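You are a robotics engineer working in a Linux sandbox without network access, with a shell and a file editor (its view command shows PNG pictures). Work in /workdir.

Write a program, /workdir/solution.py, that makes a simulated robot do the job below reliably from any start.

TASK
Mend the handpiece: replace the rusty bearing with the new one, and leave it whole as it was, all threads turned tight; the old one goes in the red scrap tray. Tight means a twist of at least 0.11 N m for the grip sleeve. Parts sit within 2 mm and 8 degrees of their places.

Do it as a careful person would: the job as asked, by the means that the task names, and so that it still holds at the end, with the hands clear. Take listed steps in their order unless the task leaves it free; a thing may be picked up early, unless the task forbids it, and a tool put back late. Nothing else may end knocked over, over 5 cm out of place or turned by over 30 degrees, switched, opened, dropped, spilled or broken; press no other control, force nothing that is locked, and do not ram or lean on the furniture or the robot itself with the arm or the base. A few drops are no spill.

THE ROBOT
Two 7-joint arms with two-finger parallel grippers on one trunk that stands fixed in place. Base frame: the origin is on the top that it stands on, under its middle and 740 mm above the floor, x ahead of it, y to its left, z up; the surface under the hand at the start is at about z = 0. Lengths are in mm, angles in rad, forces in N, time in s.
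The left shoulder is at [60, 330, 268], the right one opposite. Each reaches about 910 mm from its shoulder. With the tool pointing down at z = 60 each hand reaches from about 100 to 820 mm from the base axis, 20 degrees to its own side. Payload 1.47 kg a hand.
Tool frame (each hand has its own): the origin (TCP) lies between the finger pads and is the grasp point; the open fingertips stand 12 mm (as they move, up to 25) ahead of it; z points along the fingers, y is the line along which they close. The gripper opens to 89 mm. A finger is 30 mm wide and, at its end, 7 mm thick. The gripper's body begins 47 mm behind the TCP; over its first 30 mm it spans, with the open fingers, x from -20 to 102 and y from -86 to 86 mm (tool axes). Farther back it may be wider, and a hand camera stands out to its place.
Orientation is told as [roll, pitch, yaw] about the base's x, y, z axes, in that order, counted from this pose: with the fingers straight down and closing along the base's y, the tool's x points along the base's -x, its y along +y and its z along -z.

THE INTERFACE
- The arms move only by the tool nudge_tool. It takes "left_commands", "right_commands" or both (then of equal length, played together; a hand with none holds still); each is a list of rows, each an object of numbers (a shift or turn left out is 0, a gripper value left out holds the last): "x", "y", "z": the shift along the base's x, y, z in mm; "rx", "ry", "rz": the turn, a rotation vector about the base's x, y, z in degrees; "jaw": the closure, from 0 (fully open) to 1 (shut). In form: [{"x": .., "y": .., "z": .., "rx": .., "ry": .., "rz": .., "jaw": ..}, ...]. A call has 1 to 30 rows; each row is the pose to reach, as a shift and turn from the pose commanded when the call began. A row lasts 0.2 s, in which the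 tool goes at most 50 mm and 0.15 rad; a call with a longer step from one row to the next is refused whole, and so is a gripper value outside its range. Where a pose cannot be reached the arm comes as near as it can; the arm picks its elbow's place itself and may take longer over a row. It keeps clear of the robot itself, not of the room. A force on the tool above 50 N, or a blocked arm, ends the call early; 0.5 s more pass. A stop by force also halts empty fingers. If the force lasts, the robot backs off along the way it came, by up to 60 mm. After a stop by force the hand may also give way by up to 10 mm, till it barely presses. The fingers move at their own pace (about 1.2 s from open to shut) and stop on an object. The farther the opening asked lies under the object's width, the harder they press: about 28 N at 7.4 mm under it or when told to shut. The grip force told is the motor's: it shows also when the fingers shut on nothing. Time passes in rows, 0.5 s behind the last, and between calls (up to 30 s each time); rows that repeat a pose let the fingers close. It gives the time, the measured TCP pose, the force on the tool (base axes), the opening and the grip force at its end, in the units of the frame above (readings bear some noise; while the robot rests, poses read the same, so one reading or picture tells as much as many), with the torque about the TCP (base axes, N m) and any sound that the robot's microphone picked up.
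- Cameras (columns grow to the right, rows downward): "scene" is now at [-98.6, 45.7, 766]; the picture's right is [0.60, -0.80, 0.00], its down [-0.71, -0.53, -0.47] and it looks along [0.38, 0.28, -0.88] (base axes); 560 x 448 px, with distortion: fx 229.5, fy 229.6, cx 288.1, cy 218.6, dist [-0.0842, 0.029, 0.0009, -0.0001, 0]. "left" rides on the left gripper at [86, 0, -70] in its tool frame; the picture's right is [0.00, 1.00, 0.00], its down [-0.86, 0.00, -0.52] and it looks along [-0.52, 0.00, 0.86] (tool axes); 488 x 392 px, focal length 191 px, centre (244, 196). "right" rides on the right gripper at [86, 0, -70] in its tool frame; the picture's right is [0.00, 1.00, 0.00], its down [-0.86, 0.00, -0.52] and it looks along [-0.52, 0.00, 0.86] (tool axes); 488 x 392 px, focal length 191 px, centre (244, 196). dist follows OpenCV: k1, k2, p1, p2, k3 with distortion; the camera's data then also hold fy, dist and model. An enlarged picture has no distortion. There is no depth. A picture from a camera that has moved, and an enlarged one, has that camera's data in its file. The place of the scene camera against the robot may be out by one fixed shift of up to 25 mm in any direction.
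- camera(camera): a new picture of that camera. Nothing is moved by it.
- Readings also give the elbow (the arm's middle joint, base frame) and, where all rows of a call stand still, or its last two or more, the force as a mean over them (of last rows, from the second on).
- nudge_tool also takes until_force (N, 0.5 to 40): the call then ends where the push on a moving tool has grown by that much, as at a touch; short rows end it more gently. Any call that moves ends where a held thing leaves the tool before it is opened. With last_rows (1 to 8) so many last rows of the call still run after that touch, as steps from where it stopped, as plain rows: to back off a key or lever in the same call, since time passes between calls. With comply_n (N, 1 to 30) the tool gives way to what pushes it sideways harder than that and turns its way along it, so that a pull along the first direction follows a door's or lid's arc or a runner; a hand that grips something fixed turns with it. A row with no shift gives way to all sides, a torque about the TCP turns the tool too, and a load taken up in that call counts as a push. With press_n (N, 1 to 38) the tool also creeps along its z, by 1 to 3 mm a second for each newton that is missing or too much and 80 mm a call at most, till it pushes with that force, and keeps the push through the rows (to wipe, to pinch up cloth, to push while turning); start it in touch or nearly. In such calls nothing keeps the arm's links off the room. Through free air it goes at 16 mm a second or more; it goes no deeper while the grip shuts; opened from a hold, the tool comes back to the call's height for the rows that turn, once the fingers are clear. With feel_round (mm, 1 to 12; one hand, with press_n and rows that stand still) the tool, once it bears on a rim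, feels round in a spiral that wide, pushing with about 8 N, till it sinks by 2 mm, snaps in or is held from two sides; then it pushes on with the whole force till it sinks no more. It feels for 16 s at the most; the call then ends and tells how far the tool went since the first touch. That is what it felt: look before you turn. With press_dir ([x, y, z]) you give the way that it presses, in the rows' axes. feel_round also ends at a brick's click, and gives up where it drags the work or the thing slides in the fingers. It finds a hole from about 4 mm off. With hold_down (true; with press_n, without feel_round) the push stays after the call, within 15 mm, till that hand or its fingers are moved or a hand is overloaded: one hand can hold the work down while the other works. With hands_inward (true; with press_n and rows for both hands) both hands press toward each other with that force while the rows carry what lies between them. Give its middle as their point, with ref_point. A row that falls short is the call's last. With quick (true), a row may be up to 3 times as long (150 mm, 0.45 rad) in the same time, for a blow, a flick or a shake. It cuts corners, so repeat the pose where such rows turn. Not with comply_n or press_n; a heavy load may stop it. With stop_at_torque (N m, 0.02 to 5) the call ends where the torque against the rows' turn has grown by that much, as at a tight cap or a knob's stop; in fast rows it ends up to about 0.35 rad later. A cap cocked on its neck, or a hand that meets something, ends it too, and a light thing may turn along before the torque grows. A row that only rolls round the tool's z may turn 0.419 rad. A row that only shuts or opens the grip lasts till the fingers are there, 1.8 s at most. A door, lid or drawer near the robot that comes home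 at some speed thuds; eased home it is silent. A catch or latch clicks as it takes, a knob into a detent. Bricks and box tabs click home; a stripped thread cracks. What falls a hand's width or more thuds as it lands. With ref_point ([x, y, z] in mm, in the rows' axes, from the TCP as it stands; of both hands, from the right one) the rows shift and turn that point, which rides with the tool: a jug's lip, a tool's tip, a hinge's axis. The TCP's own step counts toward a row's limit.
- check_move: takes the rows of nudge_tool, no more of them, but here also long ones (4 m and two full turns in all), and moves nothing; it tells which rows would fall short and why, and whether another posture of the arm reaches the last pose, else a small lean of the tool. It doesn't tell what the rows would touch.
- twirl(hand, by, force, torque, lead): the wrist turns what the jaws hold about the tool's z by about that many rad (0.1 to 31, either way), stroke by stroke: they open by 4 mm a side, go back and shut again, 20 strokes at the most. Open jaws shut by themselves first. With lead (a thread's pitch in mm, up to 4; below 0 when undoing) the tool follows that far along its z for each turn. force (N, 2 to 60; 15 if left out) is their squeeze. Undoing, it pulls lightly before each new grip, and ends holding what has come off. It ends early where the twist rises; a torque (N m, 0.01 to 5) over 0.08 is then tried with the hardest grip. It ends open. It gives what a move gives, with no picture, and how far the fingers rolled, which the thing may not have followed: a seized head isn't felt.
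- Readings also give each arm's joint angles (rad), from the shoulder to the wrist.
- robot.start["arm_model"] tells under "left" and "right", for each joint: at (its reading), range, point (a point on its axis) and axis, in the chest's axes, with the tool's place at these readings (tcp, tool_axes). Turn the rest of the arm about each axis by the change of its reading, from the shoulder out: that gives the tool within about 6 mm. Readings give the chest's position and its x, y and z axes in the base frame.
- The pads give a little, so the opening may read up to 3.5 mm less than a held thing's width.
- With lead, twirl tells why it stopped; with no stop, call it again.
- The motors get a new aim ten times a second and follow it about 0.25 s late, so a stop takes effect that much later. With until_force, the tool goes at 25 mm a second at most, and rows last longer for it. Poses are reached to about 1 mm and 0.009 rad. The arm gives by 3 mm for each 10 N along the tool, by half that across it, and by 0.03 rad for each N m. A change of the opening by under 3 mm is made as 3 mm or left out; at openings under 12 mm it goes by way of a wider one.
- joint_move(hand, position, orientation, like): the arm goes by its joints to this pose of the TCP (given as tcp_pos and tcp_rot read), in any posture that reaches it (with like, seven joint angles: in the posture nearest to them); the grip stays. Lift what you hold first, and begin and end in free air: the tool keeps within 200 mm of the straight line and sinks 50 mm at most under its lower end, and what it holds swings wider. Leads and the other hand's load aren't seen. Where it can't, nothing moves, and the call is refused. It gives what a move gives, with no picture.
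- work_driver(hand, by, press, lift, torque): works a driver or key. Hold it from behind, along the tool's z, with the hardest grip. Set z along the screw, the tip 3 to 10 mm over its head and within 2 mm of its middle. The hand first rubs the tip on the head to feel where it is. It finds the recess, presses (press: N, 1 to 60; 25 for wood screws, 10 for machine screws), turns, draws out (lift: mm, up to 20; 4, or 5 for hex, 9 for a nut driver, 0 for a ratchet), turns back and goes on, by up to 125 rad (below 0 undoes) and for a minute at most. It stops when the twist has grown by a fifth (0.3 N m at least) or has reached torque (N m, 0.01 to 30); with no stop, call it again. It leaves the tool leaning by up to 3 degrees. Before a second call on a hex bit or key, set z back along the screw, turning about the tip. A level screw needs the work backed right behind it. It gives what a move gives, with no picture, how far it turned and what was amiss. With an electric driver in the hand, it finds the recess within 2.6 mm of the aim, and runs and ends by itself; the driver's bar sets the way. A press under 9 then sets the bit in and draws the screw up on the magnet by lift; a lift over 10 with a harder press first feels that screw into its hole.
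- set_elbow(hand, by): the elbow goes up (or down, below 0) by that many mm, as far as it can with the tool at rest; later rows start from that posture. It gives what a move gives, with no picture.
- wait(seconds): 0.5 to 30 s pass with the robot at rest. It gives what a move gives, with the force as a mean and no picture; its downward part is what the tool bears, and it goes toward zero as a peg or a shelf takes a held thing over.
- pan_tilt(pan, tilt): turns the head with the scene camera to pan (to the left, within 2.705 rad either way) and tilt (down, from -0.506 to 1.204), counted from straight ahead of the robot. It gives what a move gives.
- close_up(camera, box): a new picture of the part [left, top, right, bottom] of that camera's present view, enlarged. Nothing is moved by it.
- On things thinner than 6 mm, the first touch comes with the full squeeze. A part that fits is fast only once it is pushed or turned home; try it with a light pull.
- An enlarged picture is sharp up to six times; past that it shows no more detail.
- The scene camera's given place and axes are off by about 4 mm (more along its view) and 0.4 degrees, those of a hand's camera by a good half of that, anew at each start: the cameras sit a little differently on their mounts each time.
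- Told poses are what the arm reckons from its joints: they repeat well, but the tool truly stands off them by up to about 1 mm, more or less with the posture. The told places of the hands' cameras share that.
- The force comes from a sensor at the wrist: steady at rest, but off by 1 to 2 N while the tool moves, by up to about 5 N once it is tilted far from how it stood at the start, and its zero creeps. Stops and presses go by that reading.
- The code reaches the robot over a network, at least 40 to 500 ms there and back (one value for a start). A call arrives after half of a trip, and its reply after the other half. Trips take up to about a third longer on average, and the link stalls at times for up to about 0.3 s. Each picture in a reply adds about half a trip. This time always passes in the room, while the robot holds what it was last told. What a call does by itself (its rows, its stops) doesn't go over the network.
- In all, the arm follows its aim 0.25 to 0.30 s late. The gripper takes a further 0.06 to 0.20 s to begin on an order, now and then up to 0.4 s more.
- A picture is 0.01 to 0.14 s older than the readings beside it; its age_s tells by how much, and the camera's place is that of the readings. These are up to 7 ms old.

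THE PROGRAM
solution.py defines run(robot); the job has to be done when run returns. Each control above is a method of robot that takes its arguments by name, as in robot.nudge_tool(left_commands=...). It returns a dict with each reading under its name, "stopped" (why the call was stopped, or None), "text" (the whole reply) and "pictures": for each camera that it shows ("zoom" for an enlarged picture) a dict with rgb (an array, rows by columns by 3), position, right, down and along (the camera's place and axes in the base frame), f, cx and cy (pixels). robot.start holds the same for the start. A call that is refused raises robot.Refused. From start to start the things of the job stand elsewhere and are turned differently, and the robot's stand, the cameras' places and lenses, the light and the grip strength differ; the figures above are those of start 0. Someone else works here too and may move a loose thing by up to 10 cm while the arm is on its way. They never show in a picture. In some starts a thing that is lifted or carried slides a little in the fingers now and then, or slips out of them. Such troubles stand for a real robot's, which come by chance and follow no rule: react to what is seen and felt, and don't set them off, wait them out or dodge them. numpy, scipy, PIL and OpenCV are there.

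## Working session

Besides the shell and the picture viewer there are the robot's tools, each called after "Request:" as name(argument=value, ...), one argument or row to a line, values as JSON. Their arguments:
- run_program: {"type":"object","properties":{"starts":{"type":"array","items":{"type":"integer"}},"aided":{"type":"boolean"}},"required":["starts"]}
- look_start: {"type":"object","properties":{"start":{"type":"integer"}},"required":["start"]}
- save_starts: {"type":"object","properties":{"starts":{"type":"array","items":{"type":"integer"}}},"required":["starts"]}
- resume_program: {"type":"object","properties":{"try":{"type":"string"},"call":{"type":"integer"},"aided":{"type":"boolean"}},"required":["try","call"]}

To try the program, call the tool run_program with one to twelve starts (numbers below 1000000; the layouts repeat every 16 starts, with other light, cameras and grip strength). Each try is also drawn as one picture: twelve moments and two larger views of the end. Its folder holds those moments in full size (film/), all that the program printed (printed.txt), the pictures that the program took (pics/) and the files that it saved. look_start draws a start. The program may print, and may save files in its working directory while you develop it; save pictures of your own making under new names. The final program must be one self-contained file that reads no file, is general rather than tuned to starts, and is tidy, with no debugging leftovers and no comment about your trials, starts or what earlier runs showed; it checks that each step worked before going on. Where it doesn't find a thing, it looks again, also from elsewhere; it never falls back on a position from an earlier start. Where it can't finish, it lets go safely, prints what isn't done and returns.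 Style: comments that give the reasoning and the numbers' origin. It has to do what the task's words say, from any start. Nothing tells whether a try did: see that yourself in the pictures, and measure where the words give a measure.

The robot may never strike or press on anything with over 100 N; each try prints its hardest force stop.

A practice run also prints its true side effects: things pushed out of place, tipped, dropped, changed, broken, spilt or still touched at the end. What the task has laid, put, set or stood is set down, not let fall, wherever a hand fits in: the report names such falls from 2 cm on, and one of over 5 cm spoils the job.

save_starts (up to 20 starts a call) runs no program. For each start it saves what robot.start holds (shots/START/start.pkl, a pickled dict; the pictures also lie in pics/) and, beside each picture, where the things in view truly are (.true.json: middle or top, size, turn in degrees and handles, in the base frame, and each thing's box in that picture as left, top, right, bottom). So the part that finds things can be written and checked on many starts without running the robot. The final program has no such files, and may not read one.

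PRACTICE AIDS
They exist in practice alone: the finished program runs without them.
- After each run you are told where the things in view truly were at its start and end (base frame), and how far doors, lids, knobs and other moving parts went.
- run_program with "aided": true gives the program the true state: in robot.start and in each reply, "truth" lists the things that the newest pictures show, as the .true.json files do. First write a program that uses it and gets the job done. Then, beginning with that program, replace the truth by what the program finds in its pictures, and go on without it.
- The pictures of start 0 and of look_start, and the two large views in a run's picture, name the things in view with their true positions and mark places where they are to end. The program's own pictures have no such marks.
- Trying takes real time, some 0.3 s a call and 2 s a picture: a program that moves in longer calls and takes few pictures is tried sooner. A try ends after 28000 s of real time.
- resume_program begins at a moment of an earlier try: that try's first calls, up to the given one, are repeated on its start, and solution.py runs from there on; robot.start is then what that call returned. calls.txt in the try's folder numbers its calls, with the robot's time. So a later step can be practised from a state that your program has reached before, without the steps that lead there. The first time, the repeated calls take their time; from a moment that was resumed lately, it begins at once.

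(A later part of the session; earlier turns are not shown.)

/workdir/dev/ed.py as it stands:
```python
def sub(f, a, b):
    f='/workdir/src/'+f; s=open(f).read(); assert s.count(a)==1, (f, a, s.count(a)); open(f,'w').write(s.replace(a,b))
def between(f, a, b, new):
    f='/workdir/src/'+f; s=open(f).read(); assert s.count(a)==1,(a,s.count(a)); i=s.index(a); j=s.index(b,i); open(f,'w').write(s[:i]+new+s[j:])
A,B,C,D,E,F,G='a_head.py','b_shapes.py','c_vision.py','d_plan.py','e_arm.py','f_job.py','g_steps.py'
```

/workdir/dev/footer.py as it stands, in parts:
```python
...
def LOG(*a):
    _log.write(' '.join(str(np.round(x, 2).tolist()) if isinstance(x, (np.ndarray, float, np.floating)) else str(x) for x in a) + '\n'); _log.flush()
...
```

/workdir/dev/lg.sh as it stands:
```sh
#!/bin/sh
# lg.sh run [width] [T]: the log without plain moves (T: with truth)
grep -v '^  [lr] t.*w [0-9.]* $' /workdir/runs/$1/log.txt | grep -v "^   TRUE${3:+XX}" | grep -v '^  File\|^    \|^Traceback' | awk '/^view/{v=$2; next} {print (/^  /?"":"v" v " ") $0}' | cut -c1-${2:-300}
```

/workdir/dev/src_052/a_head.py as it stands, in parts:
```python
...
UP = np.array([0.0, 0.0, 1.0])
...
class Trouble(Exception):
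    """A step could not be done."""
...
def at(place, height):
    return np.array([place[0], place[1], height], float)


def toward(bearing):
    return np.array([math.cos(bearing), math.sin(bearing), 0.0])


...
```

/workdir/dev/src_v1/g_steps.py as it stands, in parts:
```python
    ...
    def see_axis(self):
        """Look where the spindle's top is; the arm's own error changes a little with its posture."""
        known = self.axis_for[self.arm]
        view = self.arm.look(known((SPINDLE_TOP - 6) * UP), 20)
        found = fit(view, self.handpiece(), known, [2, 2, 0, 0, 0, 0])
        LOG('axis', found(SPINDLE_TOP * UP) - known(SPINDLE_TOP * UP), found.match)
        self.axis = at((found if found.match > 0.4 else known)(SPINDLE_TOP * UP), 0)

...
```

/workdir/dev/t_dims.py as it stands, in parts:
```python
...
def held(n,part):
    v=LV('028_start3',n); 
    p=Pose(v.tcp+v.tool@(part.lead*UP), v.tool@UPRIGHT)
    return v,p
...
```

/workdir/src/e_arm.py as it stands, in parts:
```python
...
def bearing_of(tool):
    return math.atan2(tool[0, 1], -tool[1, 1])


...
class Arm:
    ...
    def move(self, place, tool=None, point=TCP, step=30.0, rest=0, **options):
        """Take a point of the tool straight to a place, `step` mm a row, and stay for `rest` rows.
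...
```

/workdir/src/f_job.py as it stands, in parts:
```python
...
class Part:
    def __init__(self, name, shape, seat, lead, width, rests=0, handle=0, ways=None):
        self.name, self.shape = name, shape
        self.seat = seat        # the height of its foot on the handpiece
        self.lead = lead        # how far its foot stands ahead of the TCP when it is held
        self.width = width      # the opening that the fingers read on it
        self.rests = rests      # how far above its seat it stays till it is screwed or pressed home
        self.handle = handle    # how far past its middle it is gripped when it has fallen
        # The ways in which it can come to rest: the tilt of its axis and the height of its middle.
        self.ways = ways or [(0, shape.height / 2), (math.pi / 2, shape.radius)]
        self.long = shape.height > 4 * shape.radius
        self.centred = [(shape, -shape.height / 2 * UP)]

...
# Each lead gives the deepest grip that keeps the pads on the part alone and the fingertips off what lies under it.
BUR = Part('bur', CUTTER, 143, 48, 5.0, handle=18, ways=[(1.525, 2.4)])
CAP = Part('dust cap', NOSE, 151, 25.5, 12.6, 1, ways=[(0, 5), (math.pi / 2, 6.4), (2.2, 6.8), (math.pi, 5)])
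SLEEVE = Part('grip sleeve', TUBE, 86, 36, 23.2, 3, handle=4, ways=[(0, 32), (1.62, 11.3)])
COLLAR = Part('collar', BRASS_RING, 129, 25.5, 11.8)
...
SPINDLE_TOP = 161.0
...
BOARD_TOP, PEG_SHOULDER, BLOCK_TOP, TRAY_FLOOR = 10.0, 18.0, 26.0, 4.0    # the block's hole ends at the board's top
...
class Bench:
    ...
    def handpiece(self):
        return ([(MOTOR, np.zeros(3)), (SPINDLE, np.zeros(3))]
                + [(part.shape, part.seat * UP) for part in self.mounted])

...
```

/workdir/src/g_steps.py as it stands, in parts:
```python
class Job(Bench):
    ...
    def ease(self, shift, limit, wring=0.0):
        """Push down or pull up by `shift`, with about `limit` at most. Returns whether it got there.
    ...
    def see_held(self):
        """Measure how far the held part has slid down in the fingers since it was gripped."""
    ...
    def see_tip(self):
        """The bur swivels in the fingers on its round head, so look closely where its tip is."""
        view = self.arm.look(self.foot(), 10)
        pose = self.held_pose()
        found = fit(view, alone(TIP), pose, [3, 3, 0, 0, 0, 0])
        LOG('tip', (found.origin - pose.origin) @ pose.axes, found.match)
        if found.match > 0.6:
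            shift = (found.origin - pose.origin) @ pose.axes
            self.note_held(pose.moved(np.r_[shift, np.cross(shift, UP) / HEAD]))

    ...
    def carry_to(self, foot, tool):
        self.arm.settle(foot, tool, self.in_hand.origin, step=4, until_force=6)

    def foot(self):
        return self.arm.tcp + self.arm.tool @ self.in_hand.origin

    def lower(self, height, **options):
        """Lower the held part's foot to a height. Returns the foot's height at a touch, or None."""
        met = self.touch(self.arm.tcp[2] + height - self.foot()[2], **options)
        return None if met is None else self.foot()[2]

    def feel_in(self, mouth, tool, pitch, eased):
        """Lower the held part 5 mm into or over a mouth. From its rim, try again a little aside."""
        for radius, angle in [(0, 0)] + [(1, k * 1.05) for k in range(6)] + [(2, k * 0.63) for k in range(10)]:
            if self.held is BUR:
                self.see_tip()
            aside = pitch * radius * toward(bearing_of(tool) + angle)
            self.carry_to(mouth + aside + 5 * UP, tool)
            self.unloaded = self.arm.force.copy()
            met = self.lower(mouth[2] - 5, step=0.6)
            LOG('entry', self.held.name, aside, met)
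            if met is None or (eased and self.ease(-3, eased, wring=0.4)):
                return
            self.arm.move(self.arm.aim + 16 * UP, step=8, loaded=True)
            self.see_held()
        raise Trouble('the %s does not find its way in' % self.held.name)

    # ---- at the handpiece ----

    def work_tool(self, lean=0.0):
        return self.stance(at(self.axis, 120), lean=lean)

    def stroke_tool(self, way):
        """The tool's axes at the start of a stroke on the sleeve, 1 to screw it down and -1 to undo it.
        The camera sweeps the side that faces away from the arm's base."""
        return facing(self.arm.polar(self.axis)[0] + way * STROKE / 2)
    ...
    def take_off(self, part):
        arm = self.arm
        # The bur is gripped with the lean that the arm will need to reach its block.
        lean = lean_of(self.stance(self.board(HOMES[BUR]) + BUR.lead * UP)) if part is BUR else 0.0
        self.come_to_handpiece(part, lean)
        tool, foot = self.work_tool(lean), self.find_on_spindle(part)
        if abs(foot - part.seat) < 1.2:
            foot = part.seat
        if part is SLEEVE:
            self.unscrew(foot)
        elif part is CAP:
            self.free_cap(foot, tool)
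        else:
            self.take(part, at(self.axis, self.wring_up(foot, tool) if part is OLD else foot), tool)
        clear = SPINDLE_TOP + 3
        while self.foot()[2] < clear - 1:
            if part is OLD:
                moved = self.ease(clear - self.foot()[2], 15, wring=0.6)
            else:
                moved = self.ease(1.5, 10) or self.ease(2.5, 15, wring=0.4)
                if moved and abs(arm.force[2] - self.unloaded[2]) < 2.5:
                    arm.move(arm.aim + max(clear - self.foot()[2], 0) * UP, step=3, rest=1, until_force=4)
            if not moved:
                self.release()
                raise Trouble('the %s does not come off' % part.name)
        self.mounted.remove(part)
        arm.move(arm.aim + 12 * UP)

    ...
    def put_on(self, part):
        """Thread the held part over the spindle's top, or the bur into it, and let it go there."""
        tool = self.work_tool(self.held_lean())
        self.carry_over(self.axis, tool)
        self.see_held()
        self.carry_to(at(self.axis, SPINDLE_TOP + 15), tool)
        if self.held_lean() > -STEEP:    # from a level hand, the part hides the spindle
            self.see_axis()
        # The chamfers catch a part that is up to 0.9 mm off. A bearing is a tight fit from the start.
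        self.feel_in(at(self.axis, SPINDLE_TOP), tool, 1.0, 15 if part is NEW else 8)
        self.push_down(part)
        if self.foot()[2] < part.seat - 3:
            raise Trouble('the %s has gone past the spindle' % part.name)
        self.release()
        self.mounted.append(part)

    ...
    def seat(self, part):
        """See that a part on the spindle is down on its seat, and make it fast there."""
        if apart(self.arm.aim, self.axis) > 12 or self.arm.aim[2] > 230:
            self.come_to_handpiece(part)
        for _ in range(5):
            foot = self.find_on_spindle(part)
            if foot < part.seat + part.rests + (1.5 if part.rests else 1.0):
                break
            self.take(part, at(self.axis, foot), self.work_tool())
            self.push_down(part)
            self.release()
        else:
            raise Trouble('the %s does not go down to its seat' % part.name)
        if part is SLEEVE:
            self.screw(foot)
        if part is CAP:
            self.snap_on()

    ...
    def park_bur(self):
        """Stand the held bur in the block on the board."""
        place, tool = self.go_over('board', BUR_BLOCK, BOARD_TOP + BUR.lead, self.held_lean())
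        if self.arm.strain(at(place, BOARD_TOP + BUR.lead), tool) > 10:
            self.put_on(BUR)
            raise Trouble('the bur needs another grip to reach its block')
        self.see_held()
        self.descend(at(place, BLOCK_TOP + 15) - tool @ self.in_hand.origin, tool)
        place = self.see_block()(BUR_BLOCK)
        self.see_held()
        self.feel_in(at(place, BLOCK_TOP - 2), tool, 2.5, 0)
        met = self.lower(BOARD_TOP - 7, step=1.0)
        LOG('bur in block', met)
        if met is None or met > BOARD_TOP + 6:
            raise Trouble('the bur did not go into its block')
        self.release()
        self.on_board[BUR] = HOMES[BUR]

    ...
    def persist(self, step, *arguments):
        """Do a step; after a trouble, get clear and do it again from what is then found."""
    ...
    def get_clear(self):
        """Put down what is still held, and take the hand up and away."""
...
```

```bash
cd /workdir; for s in 57 64 68 72 73 84 65 81; do echo "=== $s"; dev/lg.sh 054_start$s 150 T | grep -B9 -A3 'TROUBLE the bur is not seen on the hand\|TROUBLE the bur does not go down' | head -32; done
```

```text
=== 57
   TRUE trimming bur [165, 172, 173] tilt 1
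   TRUE trimming bur [166, 172, 172] tilt 2
   TRUE trimming bur [165, 172, 171] tilt 1
   TRUE trimming bur [165, 172, 169] tilt 1
v98 ease 0.29 192.9:-0.4(1) 192.5:1.6(0) 191.1:0.4(0) 190.3:3.1(4) 188.3:0.1(0)
v98 ease 0.0 188.2:0.3(0) 188.2:3.0(1) 188.2:6.0(2) 188.2:5.7(2)
v98 down bur 143.11
   TRUE trimming bur [165, 172, 169] tilt 0
v99 height bur [0.67, 0.44, 148.28] 0.23
v99 TROUBLE the bur is not seen on the handpiece
v100 ==== step install bur 4
v101 stance [166.11, 172.77, 120.0] 0.0 0.0 -0.0 30.0 30
v102 axis [0.01, -0.03, -0.0] 0.65
--
   TRUE trimming bur [166, 173, 187] tilt 1
   TRUE trimming bur [165, 172, 184] tilt 1
v139 ease 0.39 208.3:0.3(0) 208.2:2.8(1) 208.2:5.2(1) 205.0:0.1(0)
   TRUE trimming bur [165, 172, 173] tilt 1
   TRUE trimming bur [165, 172, 169] tilt 1
v139 ease 0.0 190.3:0.6(0) 190.3:2.6(0) 190.3:4.4(1) 190.3:7.3(1)
v139 down bur 142.9
   TRUE trimming bur [165, 172, 169] tilt 0
v140 height bur [0.58, 0.39, 157.73] 0.2
v140 TROUBLE the bur is not seen on the handpiece
v141 ==== step install bur 4
v142 stance [165.88, 172.98, 120.0] 0.0 0.0 -0.0 30.0 30
v143 axis [0.05, -0.02, 0.0] 0.66
=== 64
   TRUE trimming bur [273, 167, 176] tilt 4
v57 ease 0.0 195.4:3.6(1) 195.4:5.9(1) 195.2:8.5(0) 195.2:8.5(0)
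v57 down bur 150.44
   TRUE trimming bur [317, 134, 9] tilt 101
  l t344 c255 [275.9, 163.7, 195.2] b-38 tilt [-97.0, 80.0] F [0.2, 0.5, 0.2] q137 [0.6, 0.1, -0.0] w 18.8 heard: thud
v57 stance [265.51, 172.71, 120.0] 0.0 0.0 -0.0 30.0 30
   TRUE trimming bur [328, 120, 2] tilt 88
v58 axis [0.19, -0.17, -0.0] 0.59
v59 height bur [-0.63, -0.81, 149.7] 0.05
v59 TROUBLE the bur is not seen on the handpiece
v60 ==== step install bur 4
v61 stance [264.58, 171.67, 120.0] 0.0 0.0 -0.0 30.0 30
v62 axis [0.14, -0.03, -0.0] 0.74
=== 68
   TRUE trimming bur [215, 422, 169] tilt 0
v50 height bur [0.07, -0.12, 155.59] 0.34
v50 stance [216.09, 420.76, 120.0] 0.0 0.0 -0.0 30.0 30
   TRUE trimming bur [215, 422, 169] tilt 1
v50 ease 0.3 203.8:0.1(1) 203.7:3.0(6) 203.6:3.3(2) 203.5:6.3(3) 203.5:7.1(0)
v50 ease 0.0 203.5:5.5(1) 203.5:5.3(0) 203.4:7.4(1) 203.4:7.4(1)
v50 down bur 155.2
   TRUE trimming bur [215, 422, 169] tilt 0
v51 height bur [0.2, -0.33, 157.14] 0.29
v51 TROUBLE the bur is not seen on the handpiece
v52 ==== step install bur 4
v53 stance [216.09, 420.76, 120.0] 0.0 0.0 -0.0 30.0 30
v54 axis [0.14, 0.12, -0.0] 0.68
=== 72
v144 stance [263.67, 171.21, 120.0] 0.0 0.0 -0.0 30.0 30
   TRUE trimming bur [265, 172, 171] tilt 1
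   TRUE trimming bur [265, 172, 170] tilt 1
   TRUE trimming bur [265, 172, 169] tilt 1
v144 ease 0.3 195.8:0.0(1) 194.8:0.0(1) 194.3:2.1(6) 194.1:3.5(0) 194.0:6.9(4) 193.9:7.4(1)
v144 ease 0.0 193.8:3.7(2) 193.8:6.0(2) 193.8:8.5(2) 193.8:7.2(0)
v144 down bur 144.71
   TRUE trimming bur [265, 172, 169] tilt 0
v145 height bur [-0.19, -0.24, 155.65] 0.29
v145 TROUBLE the bur is not seen on the handpiece
v146 ==== step install bur 4
v147 stance [263.67, 171.21, 120.0] 0.0 0.0 -0.0 30.0 30
v148 axis [0.09, 0.18, 0.0] 0.62
=== 73
   TRUE trimming bur [165, 172, 185] tilt 1
   TRUE trimming bur [165, 173, 184] tilt 1
v100 ease 0.39 208.1:0.4(0) 207.1:0.6(1) 205.8:0.1(2) 204.4:0.2(1)
   TRUE trimming bur [165, 172, 173] tilt 1
   TRUE trimming bur [165, 172, 169] tilt 1
v100 ease 0.0 189.9:0.4(0) 189.9:3.0(1) 189.9:5.0(2) 189.9:7.0(1)
v100 down bur 142.82
   TRUE trimming bur [165, 172, 169] tilt 0
v101 height bur [0.61, 0.4, 144.87] 0.26
v101 TROUBLE the bur is not seen on the handpiece
v102 ==== step install bur 4
v103 stance [165.63, 173.35, 120.0] 0.0 0.0 -0.0 30.0 30
v104 axis [0.25, -0.06, -0.0] 0.69
=== 84
v71 down bur 143.87
   TRUE trimming bur [215, 422, 169] tilt 0
v72 height bur [0.41, -0.69, 144.23] 0.79
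v72 stance [215.47, 423.3, 120.0] 0.0 0.0 -0.0 30.0 30
   TRUE trimming bur [215, 422, 169] tilt 1
v72 ease 0.3 192.1:0.4(0) 192.1:2.9(1) 192.0:4.7(1) 191.9:5.7(1) 191.7:7.7(1)
v72 ease 0.0 191.6:6.3(2) 191.8:5.6(1) 191.8:7.6(1) 191.8:7.5(0)
v72 down bur 143.93
   TRUE trimming bur [215, 422, 169] tilt 0
v72 TROUBLE the bur does not go down to its seat
v73 ==== step install bur 4
v73 stance [215.47, 423.3, 120.0] 0.0 0.0 -0.0 30.0 30
v74 axis [0.03, -0.16, -0.0] 0.65
--
   TRUE trimming bur [215, 423, 169] tilt 2
   TRUE trimming bur [215, 422, 169] tilt 2
   TRUE trimming bur [215, 423, 169] tilt 2
   TRUE trimming bur [216, 422, 169] tilt 2
v143 ease 0.3 192.9:0.7(0) 192.8:2.7(1) 192.8:3.8(1) 192.6:6.0(1) 192.3:7.5(1) 192.1:9.6(1) 191.8:9.7(2) 191.4:10.3(3)
   TRUE trimming bur [215, 422, 169] tilt 1
v143 ease 0.0 191.3:4.0(1) 191.3:6.3(1) 191.3:6.0(1) 191.3:7.5(0)
v143 down bur 142.96
   TRUE trimming bur [215, 422, 169] tilt 0
v143 TROUBLE the bur does not go down to its seat
v144 ==== step install bur 4
v144 stance [215.74, 423.25, 120.0] 0.0 0.0 -0.0 30.0 30
v145 axis [0.11, -0.0, -0.0] 0.67
--
   TRUE trimming bur [215, 422, 173] tilt 1
   TRUE trimming bur [215, 422, 171] tilt 1
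   TRUE trimming bur [215, 422, 170] tilt 1
v183 ease 0.3 194.2:0.2(0) 194.0:3.0(4) 192.0:0.1(1) 191.0:0.9(1)
=== 65
v70 height bur [-0.05, -0.07, 145.08] 0.66
v70 stance [266.57, 171.59, 120.0] 0.0 0.0 -0.0 30.0 30
   TRUE trimming bur [265, 172, 169] tilt 1
v70 ease 0.3 192.6:0.3(0) 192.6:2.6(1) 192.7:4.3(2) 192.4:6.0(2) 192.2:7.8(3)
   TRUE trimming bur [265, 172, 169] tilt 0
   TRUE trimming bur [265, 172, 169] tilt 1
v70 ease 0.0 192.2:3.3(1) 192.2:5.8(1) 192.2:7.0(1) 192.2:7.0(1)
v70 down bur 144.68
   TRUE trimming bur [265, 172, 169] tilt 0
v70 TROUBLE the bur does not go down to its seat
v71 ==== step install bur 4
v71 stance [266.57, 171.59, 120.0] 0.0 0.0 -0.0 30.0 30
v72 axis [-0.11, -0.01, 0.0] 0.64
=== 81
   TRUE trimming bur [265, 172, 169] tilt 1
   TRUE trimming bur [265, 172, 169] tilt 0
   TRUE trimming bur [265, 172, 169] tilt 1
v84 ease 0.3 191.9:0.5(1) 191.9:2.5(1) 191.8:5.1(1) 191.7:5.6(1) 191.5:8.1(2)
   TRUE trimming bur [265, 172, 169] tilt 0
   TRUE trimming bur [265, 172, 169] tilt 1
v84 ease 0.0 191.2:4.6(1) 191.0:6.3(1) 191.3:7.7(1) 191.3:7.7(1)
v84 down bur 143.81
   TRUE trimming bur [265, 172, 169] tilt 0
v84 TROUBLE the bur does not go down to its seat
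v85 ==== step install bur 4
v85 stance [266.0, 171.35, 120.0] 0.0 0.0 -0.0 30.0 30
v86 axis [-0.02, -0.05, -0.0] 0.68
--
v133 height bur [0.2, 0.26, 144.34] 0.76
v133 stance [265.87, 171.38, 120.0] 0.0 0.0 -0.0 30.0 30
   TRUE trimming bur [265, 172, 169] tilt 1
v133 ease 0.3 191.7:0.3(0) 191.6:2.8(1) 191.6:3.4(1) 191.4:6.0(0) 191.2:7.9(2)
   TRUE trimming bur [265, 172, 169] tilt 0
   TRUE trimming bur [265, 172, 169] tilt 1
v133 ease 0.0 191.3:3.9(1) 191.2:6.3(1) 191.2:7.6(1) 191.2:7.4(1)
v133 down bur 143.63
   TRUE trimming bur [265, 172, 169] tilt 0
v133 TROUBLE the bur does not go down to its seat
v134 ==== step install bur 4
v134 stance [265.87, 171.38, 120.0] 0.0 0.0 -0.0 30.0 30
v135 axis [-0.33, 0.13, 0.0] 0.68
```

```bash
cd /workdir; grep -h '^bur in block' runs/054_*/log.txt | awk '{print $4}' | sort -n | tr '\n' ' '; echo; echo; grep -h '^down bur' runs/054_*/log.txt | awk '{print $3}' | sort -n | tr '\n' ' '; echo; echo; for r in 037 043 049 050 051 053; do for d in runs/${r}_*; do awk '/==== step install bur/{f=1} f&&/^entry bur/{printf "%s ", $NF} END{printf "| "}' $d/log.txt 2>/dev/null; done; echo " <- $r"; done
```

```text
6.04 7.86 9.36 9.58 9.59 9.64 9.68 9.7 9.7 9.7 9.7 9.7 9.75 9.78 9.79 9.8 9.8 9.8 9.8 9.8 9.81 9.83 9.89 9.89 9.89 9.9 9.9 9.9 9.9 9.9 9.9 9.9 9.9 9.9 9.9 9.9 9.9 9.9 9.91 9.92 9.92 9.99 9.99 9.99 9.99 10.0 10.0 10.0 10.0 10.0 10.0 10.01 10.01 10.01 10.09 10.1 10.1 10.1 10.2 10.3 10.3 10.35 10.59 11.67 11.86 11.93 11.98 12.1 13.0 15.77 

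141.21 141.32 141.37 141.4 141.6 141.61 141.79 141.84 141.94 141.95 142.01 142.12 142.2 142.39 142.4 142.49 142.49 142.5 142.52 142.61 142.61 142.67 142.69 142.7 142.7 142.7 142.7 142.7 142.7 142.78 142.79 142.79 142.8 142.8 142.8 142.8 142.8 142.8 142.8 142.81 142.82 142.87 142.88 142.89 142.9 142.9 142.96 142.97 142.99 143.0 143.0 143.0 143.0 143.0 143.0 143.0 143.0 143.01 143.02 143.03 143.09 143.1 143.1 143.11 143.15 143.15 143.18 143.18 143.18 143.19 143.2 143.3 143.3 143.48 143.6 143.62 143.63 143.7 143.81 143.85 143.87 143.9 143.92 143.93 143.94 143.95 143.96 144.01 144.07 144.1 144.51 144.68 144.7 144.71 150.44 151.85 155.2 

None | None | None | | None | None | None | None | None | None | None | None |  <- 037
162.17 None | None | None | None | None | None | None | None | 161.38 | None | None | |  <- 043
None | 160.97 | 160.79 160.9 | 161.55 | None | 160.57 | 160.92 | | 162.71 | None | None | 161.49 |  <- 049
None | None | | None | 160.82 | None | None | None | None | | 160.99 | 161.58 |  <- 050
None |  <- 051
161.21 164.16 166.97 None | 158.84 | None | None | None |  <- 053
```

```bash
cd /workdir; dev/lg.sh 054_start65 170 T | awk '/@@ cycle 3/{f=1} f' | head -110
```

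```text
v91 @@ cycle 3 [1.33, 0.66, 0.0]
v91 ==== step remove bur 5
v91 stance [239.47, 262.17, 58.0] -0.31 0.08 -0.61 17.19 17.19
v91 stance [265.6, 172.3, 120.0] 0.0 0.08 -0.0 30.0 30
v92 axis [-0.01, 0.1, -0.0] 0.67
v92 stance [265.43, 172.61, 120.0] 0.0 0.08 -0.0 30.0 30
v93 height bur [-0.05, -0.07, 144.74] 0.67
   TRUE trimming bur [265, 172, 169] tilt 1
   TRUE trimming bur [265, 172, 170] tilt 0
   TRUE trimming bur [265, 172, 172] tilt 0
v93 ease 0.0 192.7:-0.2(0) 193.5:-0.3(0) 195.3:-0.2(0)
   TRUE trimming bur [265, 172, 169] tilt 1
   TRUE trimming bur [265, 172, 181] tilt 0
v93 stance [239.47, 262.17, 58.0] -0.31 0.08 -0.61 16.8 16.8
   TRUE trimming bur [265, 172, 195] tilt 0
   TRUE trimming bur [238, 262, 195] tilt 0
v94 board again [221.47, 268.17, 0.0] 0.87
v95 board fits [0.16, 0.15, 0.7, 0.15]
v96 band 21.1 0.75
v96 held bur [4.12, -0.0, 68.96] 1.0 was [2.41, 0.0, 47.92]
   TRUE trimming bur [240, 261, 195] tilt 0
   TRUE trimming bur [239, 262, 67] tilt 0
v97 block [-0.02, 0.8, 0.0] 0.4
v98 band 0.14 0.72
v98 held bur [4.12, -0.0, 68.96] 1.0 was [4.12, -0.0, 68.96]
v99 tip [-2.43, 0.16, -0.0] 0.61
   TRUE trimming bur [241, 261, 55] tilt 0
   TRUE trimming bur [241, 261, 52] tilt 0
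v99 entry bur [0.0, -0.0, 0.0] 25.83
   TRUE trimming bur [241, 261, 68] tilt 0
v100 band 1.0 0.77
v100 held bur [1.69, -0.16, 69.15] 1.0 was [1.69, -0.16, 69.15]
v101 tip [-1.88, 0.02, 0.0] 0.59
   TRUE trimming bur [242, 259, 55] tilt 0
   TRUE trimming bur [243, 260, 56] tilt 0
   TRUE trimming bur [244, 260, 52] tilt 0
v101 entry bur [1.96, -1.55, 0.0] 25.83
   TRUE trimming bur [243, 260, 68] tilt 0
v102 band 1.0 0.77
v102 held bur [1.69, -0.16, 69.15] 1.0 was [1.69, -0.16, 69.15]
v103 tip [-3.22, 0.2, -0.0] 0.76
   TRUE trimming bur [246, 260, 55] tilt 0
   TRUE trimming bur [246, 260, 52] tilt 0
v103 entry bur [2.32, 0.93, 0.0] 26.02
   TRUE trimming bur [246, 260, 68] tilt 0
v104 band 2.37 0.73
v104 held bur [-1.64, -0.38, 71.6] 1.0 was [-1.53, -0.36, 69.24]
v105 tip [-3.34, -0.56, 0.0] 0.7
   TRUE trimming bur [247, 259, 57] tilt 0
   TRUE trimming bur [247, 259, 52] tilt 0
v105 entry bur [0.35, 2.48, 0.0] 24.09
   TRUE trimming bur [247, 259, 68] tilt 0
v106 band 1.62 0.79
v106 held bur [-4.98, 0.19, 71.44] 1.0 was [-4.98, 0.19, 71.44]
v107 tip [-1.67, 0.0, -0.0] 0.76
   TRUE trimming bur [246, 258, 57] tilt 0
   TRUE trimming bur [247, 257, 57] tilt 0
   TRUE trimming bur [246, 258, 57] tilt 0
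   TRUE trimming bur [246, 258, 52] tilt 0
v107 entry bur [-1.98, 1.53, 0.0] 24.45
   TRUE trimming bur [246, 258, 68] tilt 0
v108 band 2.66 0.81
v108 held bur [-7.06, 0.2, 73.87] 1.0 was [-6.63, 0.18, 71.24]
v109 tip [0.18, -0.09, -0.0] 0.72
   TRUE trimming bur [245, 255, 59] tilt 0
   TRUE trimming bur [247, 254, 59] tilt 0
   TRUE trimming bur [245, 255, 59] tilt 0
   TRUE trimming bur [246, 255, 52] tilt 0
v109 entry bur [-2.31, -0.95, 0.0] 21.72
   TRUE trimming bur [246, 255, 68] tilt 0
v110 band -0.14 0.81
v110 held bur [-6.88, 0.29, 73.89] 1.0 was [-6.88, 0.29, 73.89]
v111 tip [-1.85, 0.07, 0.0] 0.7
   TRUE trimming bur [249, 252, 59] tilt 0
   TRUE trimming bur [249, 252, 58] tilt 1
   TRUE trimming bur [250, 252, 59] tilt 0
   TRUE trimming bur [249, 252, 48] tilt 0
v111 entry bur [-0.32, -2.48, 0.0] None
   TRUE trimming bur [250, 252, 36] tilt 0
v111 bur in block 6.04
   TRUE trimming bur [250, 251, 36] tilt 1
v111 ==== step install bur 5
v111 stance [239.28, 263.07, 58.0] -0.31 0.08 -0.61 17.38 17.38
v112 board again [221.28, 269.07, 0.0] 0.87
v113 board fits [0.14, 0.13, 0.7, 0.19]
v114 standing bur [245.42, 254.84, 10.0] [6.04, -7.24, 0.0] 0.29
v114 TROUBLE the bur is not seen where it was
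v115 ==== step install bur 4
v116 stance [239.38, 262.08, 58.0] 0.15 0.08 -0.31 13.78 13.78
v117 board again [221.38, 268.08, 0.0] 0.87
v118 board fits [0.13, 0.16, 0.65, 0.16]
v119 standing bur [236.87, 257.21, 10.0] [-2.71, -5.46, 0.0] 0.21
v121 speck [251.38, 402.08, 0.0] [274.49, 407.37, 2.4] 0.33000001311302185
v122 speck [337.38, 366.08, 0.0] [360.52, 387.31, 2.4] 0.18000000715255737
v123 speck [181.38, 378.08, 0.0] [207.96, 383.01, 2.4] -0.009999999776482582
v124 speck [121.38, 380.08, 0.0] [120.27, 350.52, 2.4] 0.09000000357627869
v125 speck [197.38, 180.08, 0.0] [229.09, 189.57, 6.4] 0.10000000149011612
v126 speck [153.38, 176.08, 0.0] [141.41, 143.84, 6.4] 0.20000000298023224
v127 speck [153.38, 154.08, 0.0] [141.42, 134.8, 6.4] 0.5699999928474426
v129 speck [305.38, 382.08, 0.0] [299.31, 385.65, 2.4] -0.03999999910593033
v130 speck [153.38, 152.08, 0.0] [151.74, 149.68, 6.4] 0.46000000834465027
v131 speck [287.38, 384.08, 0.0] [315.42, 400.53, 2.4] -0.15000000596046448
v132 speck [153.38, 170.08, 0.0] [157.28, 144.01, 6.4] 0.41999998688697815
v133 speck [269.38, 384.08, 0.0] [250.65, 385.21, 2.4] -0.07999999821186066
v134 speck [109.38, 386.08, 0.0] [101.51, 376.05, 2.4] 0.10999999940395355
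v135 speck [219.38, 280.08, 0.0] [227.12, 279.11, 12.4] 0.019999999552965164
v138 RESTING bur [147.87, 153.03, 7.22] [-0.03, 1.0, 0.01] -0.05999999865889549 [-0.5299999713897705, -0.4099999964237213, -0.6800000071525574, -0.44999998807907104, -0.2
v140 speck [264.31, 312.51, 0.0] [240.18, 328.01, 2.4] 0.1599999964237213
v141 speck [232.31, 234.51, 0.0] [227.26, 260.96, 12.4] 0.4399999976158142
v142 speck [466.31, 382.51, 0.0] [488.39, 373.27, 2.4] -0.0
```

```bash
cd /workdir; dev/lg.sh 054_start89 170 T | awk '/@@ cycle 5/{f=1} f' | head -50; dev/lg.sh 054_start76 170 T | awk '/@@ cycle 4/{f=1} f' | head -90
```

```text
v103 @@ cycle 5 [-1.01, 1.05, 0.0]
v103 ==== step remove bur 5
v103 stance [91.76, 177.19, 58.0] -0.77 0.24 -1.53 -12.16 -2.43
v103 stance [165.31, 171.23, 120.0] 0.0 0.24 -0.0 30.0 30
v104 axis [0.01, -0.01, 0.0] 0.75
v104 stance [165.21, 171.44, 120.0] 0.0 0.24 -0.0 30.0 30
v105 height bur [0.01, 0.01, 143.18] 0.66
   TRUE trimming bur [165, 172, 170] tilt 0
v105 ease 0.0 190.1:-0.3(0) 191.5:-0.6(0)
   TRUE trimming bur [165, 172, 190] tilt 0
   TRUE trimming bur [165, 172, 202] tilt 0
v105 stance [91.76, 177.19, 58.0] -0.77 0.24 -1.53 -12.77 -2.55
   TRUE trimming bur [165, 172, 217] tilt 0
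   TRUE trimming bur [95, 182, 217] tilt 0
v106 board again [69.76, 175.19, 0.0] 0.89
v107 board fits [0.17, 0.17, 0.72, 0.16]
v108 band 0.48 0.46
v108 held bur [6.58, -0.0, 46.88] 1.0 was [6.58, -0.0, 46.88]
   TRUE trimming bur [92, 177, 216] tilt 1
   TRUE trimming bur [92, 177, 72] tilt 0
   TRUE trimming bur [92, 177, 67] tilt 0
v109 block [-0.11, 0.45, 0.0] 0.42
v110 band -0.63 0.14
v110 held bur [6.58, -0.0, 46.88] 1.0 was [6.58, -0.0, 46.88]
v111 tip [-0.06, 0.45, 0.0] 0.92
   TRUE trimming bur [92, 178, 55] tilt 0
   TRUE trimming bur [92, 177, 55] tilt 1
   TRUE trimming bur [91, 178, 45] tilt 0; parts board [71, 176, 13] tilt 0
v111 entry bur [-0.0, -0.0, 0.0] None
   TRUE trimming bur [92, 177, 36] tilt 0; parts board [72, 176, 13] tilt 0
v111 bur in block 9.99
   TRUE trimming bur [91, 178, 36] tilt 3
v111 ==== step install bur 5
v111 stance [91.7, 177.01, 58.0] -0.77 0.24 -1.53 -12.98 -2.6
v112 board again [69.7, 173.01, 0.0] 0.89
v113 board fits [0.17, 0.21, 0.69, 0.16]
v113 TROUBLE there is no room for the hand at [ 89. 172. 101.]
v114 ==== step install bur 4
v114 stance [91.69, 175.96, 58.0] 0.31 0.2 -0.61 -18.46 -3.69
v115 board again [71.69, 173.96, 0.0] 0.9
v116 board fits [0.15, 0.17, 0.63, 0.14]
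v117 standing bur [91.53, 178.3, 10.0] [-0.84, 2.16, 0.0] 0.51
v118 block [-0.41, 0.22, 0.0] 0.39
   TRUE new bearing [55, 197, 21] tilt 0; trimming bur [91, 178, 62] tilt 3
v118 stance [165.21, 171.44, 120.0] 0.0 0.2 -0.0 30.0 30
   TRUE trimming bur [91, 179, 211] tilt 3
   TRUE trimming bur [163, 176, 211] tilt 3
   TRUE trimming bur [162, 176, 211] tilt 3
v119 band -1.44 0.69
v119 held bur [5.97, 0.0, 47.57] 1.0 was [5.97, 0.0, 47.57]
v89 @@ cycle 4 [0.0, -0.0, 0.0]
v89 ==== step remove bur 5
v89 stance [395.0, 222.49, 58.0] -0.46 0.0 -0.92 30.0 30.0
v89 stance [265.36, 172.26, 120.0] 0.0 -0.0 -0.0 30.0 30
v90 axis [-0.1, -0.22, -0.0] 0.7
v90 stance [265.25, 171.86, 120.0] 0.0 -0.0 -0.0 30.0 30
v91 height bur [-0.04, -0.05, 143.2] 0.66
   TRUE trimming bur [265, 172, 170] tilt 0
   TRUE trimming bur [265, 172, 171] tilt 0
v91 ease 0.0 190.9:0.0(0) 192.1:-0.1(0) 193.1:0.0(0)
   TRUE trimming bur [265, 172, 190] tilt 1
   TRUE trimming bur [264, 172, 202] tilt 1
v91 stance [395.0, 222.49, 58.0] -0.46 0.0 -0.92 29.98 29.98
   TRUE trimming bur [265, 173, 216] tilt 1
   TRUE trimming bur [395, 223, 216] tilt 1
v92 board again [375.0, 222.49, 0.0] 0.87
v93 board fits [0.15, 0.16, 0.73, 0.17]
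v94 band -0.1 0.65
v94 held bur [-0.19, 0.0, 47.9] 1.0 was [-0.19, 0.0, 47.9]
   TRUE trimming bur [393, 222, 216] tilt 1
   TRUE trimming bur [394, 223, 88] tilt 1
   TRUE trimming bur [394, 223, 66] tilt 1
v95 block [0.21, -0.23, 0.0] 0.46
   TRUE trimming bur [394, 222, 67] tilt 1
v96 band -0.15 0.63
v96 held bur [-0.19, 0.0, 47.9] 1.0 was [-0.19, 0.0, 47.9]
v97 tip [-3.06, 0.11, -0.0] 0.6
   TRUE trimming bur [396, 220, 55] tilt 1
   TRUE trimming bur [396, 220, 52] tilt 1
v97 entry bur [0.0, -0.0, 0.0] 26.11
   TRUE trimming bur [396, 220, 68] tilt 1
v98 band 0.8 0.83
v98 held bur [-3.25, -0.11, 47.9] 1.0 was [-3.25, -0.11, 47.9]
v99 tip [-2.78, 1.1, -0.0] 0.65
   TRUE trimming bur [399, 216, 54] tilt 1
   TRUE trimming bur [399, 216, 52] tilt 1
v99 entry bur [1.79, -1.74, 0.0] 26.41
   TRUE trimming bur [399, 216, 68] tilt 1
v100 band 1.95 0.72
v100 held bur [-6.03, -1.21, 47.71] 1.0 was [-6.03, -1.21, 47.71]
v101 tip [-2.8, -0.74, 0.0] 0.69
   TRUE trimming bur [402, 217, 54] tilt 1
   TRUE trimming bur [402, 217, 52] tilt 1
v101 entry bur [2.4, 0.69, 0.0] 26.76
   TRUE trimming bur [402, 217, 68] tilt 0
v102 band 3.18 0.7
v102 held bur [-9.42, -0.5, 50.48] 1.0 was [-8.8, -0.47, 47.36]
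v103 tip [-1.22, -0.45, -0.0] 0.73
   TRUE trimming bur [402, 218, 57] tilt 0
   TRUE trimming bur [402, 218, 57] tilt 1
   TRUE trimming bur [402, 218, 58] tilt 1
   TRUE trimming bur [402, 218, 52] tilt 1
v103 entry bur [0.6, 2.43, 0.0] 23.73
   TRUE trimming bur [402, 217, 68] tilt 1
v104 band 0.47 0.68
v104 held bur [-10.62, -0.05, 50.25] 1.0 was [-10.62, -0.05, 50.25]
v105 tip [-1.1, -0.04, -0.0] 0.76
   TRUE trimming bur [400, 216, 57] tilt 0
   TRUE trimming bur [401, 216, 52] tilt 0
v105 entry bur [-1.81, 1.73, 0.0] 23.92
   TRUE trimming bur [401, 216, 68] tilt 0
v106 band 0.99 0.56
v106 held bur [-11.7, -0.01, 50.0] 1.0 was [-11.7, -0.01, 50.0]
v107 tip [-0.19, -1.11, 0.0] 0.75
   TRUE trimming bur [401, 215, 57] tilt 1
   TRUE trimming bur [401, 214, 57] tilt 1
   TRUE trimming bur [401, 215, 57] tilt 0
   TRUE trimming bur [401, 215, 52] tilt 0
v107 entry bur [-2.4, -0.71, 0.0] 23.87
   TRUE trimming bur [400, 214, 68] tilt 0
v108 band 1.17 0.64
v108 held bur [-11.88, 1.1, 49.96] 1.0 was [-11.88, 1.1, 49.96]
v109 tip [-0.18, 0.04, 0.0] 0.74
   TRUE trimming bur [403, 212, 57] tilt 1
   TRUE trimming bur [403, 212, 58] tilt 1
   TRUE trimming bur [403, 212, 58] tilt 0
   TRUE trimming bur [402, 213, 52] tilt 0
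v109 entry bur [-0.58, -2.43, 0.0] 24.02
   TRUE trimming bur [402, 213, 68] tilt 0
v110 band 1.25 0.58
v110 held bur [-12.05, 1.06, 49.91] 1.0 was [-12.05, 1.06, 49.91]
v111 tip [0.73, 1.17, -0.0] 0.7
   TRUE trimming bur [405, 211, 58] tilt 1
   TRUE trimming bur [406, 211, 47] tilt 1
v111 entry bur [3.59, -3.48, 0.0] None
   TRUE trimming bur [405, 211, 36] tilt 1
v111 bur in block 7.86
   TRUE trimming bur [426, 200, 21] tilt 67
v111 ==== step install bur 5
v111 stance [394.46, 222.65, 58.0] -0.46 0.0 -0.92 30.0 30.0
```

```bash
cd /workdir; cat > /tmp/e.py <<'E'
from ed import *
sub(G, '''        """The bur swivels in the fingers on its round head, so look closely where its tip is."""
''', '''        """The bur swivels in the fingers on its round head, so look closely where its tip is.
        The bright steel mirrors what is around it, and stands out only against the dark handpiece."""
''')
sub(G, "        if found.match > 0.6:\n            shift =", "        if found.match > 0.7:\n            shift =")
between(G, "    def feel_in(self", "    # ---- at the handpiece", '''    def feel_in(self, mouth, tool, pitch, eased):
        """Lower the held part 5 mm into or over a mouth. From its rim, look anew and try again, then a little aside."""
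        for radius, angle in [(0, 0)] * 2 + [(1, k * 1.05) for k in range(6)] + [(2, k * 0.63) for k in range(10)]:
            if self.held is BUR and mouth[2] == SPINDLE_TOP:
                self.see_tip()
            aside = pitch * radius * toward(bearing_of(tool) + angle)
            self.carry_to(mouth + aside + 5 * UP, tool)
            self.unloaded = self.arm.force.copy()
            met = self.lower(mouth[2] - 5, step=0.6)
            LOG('entry', self.held.name, aside, met)
            if met is None or (eased and self.ease(-3, eased, wring=0.4)):
                return
            self.arm.move(self.arm.aim + 16 * UP, step=8, loaded=True)
            self.see_held()
        raise Trouble('the %s does not find its way in' % self.held.name)

''')
sub(G, '''        if self.foot()[2] < part.seat - 3:
            raise Trouble('the %s has gone past the spindle' % part.name)
''', '''        sunk = part.seat - self.foot()[2]
        if sunk > 3 or (part is BUR and sunk < -4):
            raise Trouble('the %s has gone beside the spindle' % part.name)
''')
sub(G, "self.feel_in(at(place, BLOCK_TOP - 2), tool, 2.5, 0)", "self.feel_in(at(place, BLOCK_TOP - 2), tool, 2.0, 0)    # the funnel catches a tip that is up to 2.3 mm off")
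sub(G, "if abs(foot - part.seat) < 1.2:", "if abs(foot - part.seat) < max(part.slack, 1.2):")
sub(G, "if foot < part.seat + part.rests + (1.5 if part.rests else 1.0):", "if foot < part.seat + part.rests + part.slack:")
sub(F, "width, rests=0, handle=0, ways=None):", "width, rests=0, slack=1.0, handle=0, ways=None):")
sub(F, "        self.handle = handle ", "        self.slack = slack      # how far off a picture may put its height there\n        self.handle = handle ")
sub(F, "48, 5.0, handle=18", "48, 5.0, 0, 2.5, handle=18")
sub(F, "12.6, 1, ways=", "12.6, 1, 1.5, ways=")
sub(F, "23.2, 3, handle=4", "23.2, 3, 1.5, handle=4")
E
./py /tmp/e.py; sed -i 's/max(part.slack, 1.2)/part.slack + 0.2/' src/g_steps.py; grep -n 'slack' src/*.py
cat > dev/cycle.py <<'E'

# ---- dev: bur out and in again, with aiming errors ----
import random as _rnd
_err = [np.zeros(3)]
_fi = Job.feel_in
def _fi2(self, mouth, tool, pitch, eased):
    e = _err[0] * (1 if eased else 2.2); 
    try: return _fi(self, mouth + e, tool, pitch, eased)
    finally:
        if eased: _err[0] = np.zeros(3)
Job.feel_in = _fi2
def _work(self):
    rng = _rnd.Random(int(np.sum(self.arms[0].robot.start['pictures']['left']['rgb'])))
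    self.persist(self.survey); self.persist(self.measure_camera)
    for k in range(6):
        _err[0] = toward(rng.uniform(0, 6.28)) * rng.uniform(0.9, 1.6) * (k % 2)
        LOG('@@ cycle', k, _err[0])
        self.persist(self.remove, BUR); self.persist(self.install, BUR)
        self.see_axis()
    self.get_clear(); print('cycles done')
Job.work = _work
E
dev/build.sh dev/cycle.py
```

```text
src/f_job.py:7:    def __init__(self, name, shape, seat, lead, width, rests=0, slack=1.0, handle=0, ways=None):
src/f_job.py:13:        self.slack = slack      # how far off a picture may put its height there
src/g_steps.py:191:        if abs(foot - part.seat) < part.slack + 0.2:
src/g_steps.py:310:            if foot < part.seat + part.rests + part.slack:
```

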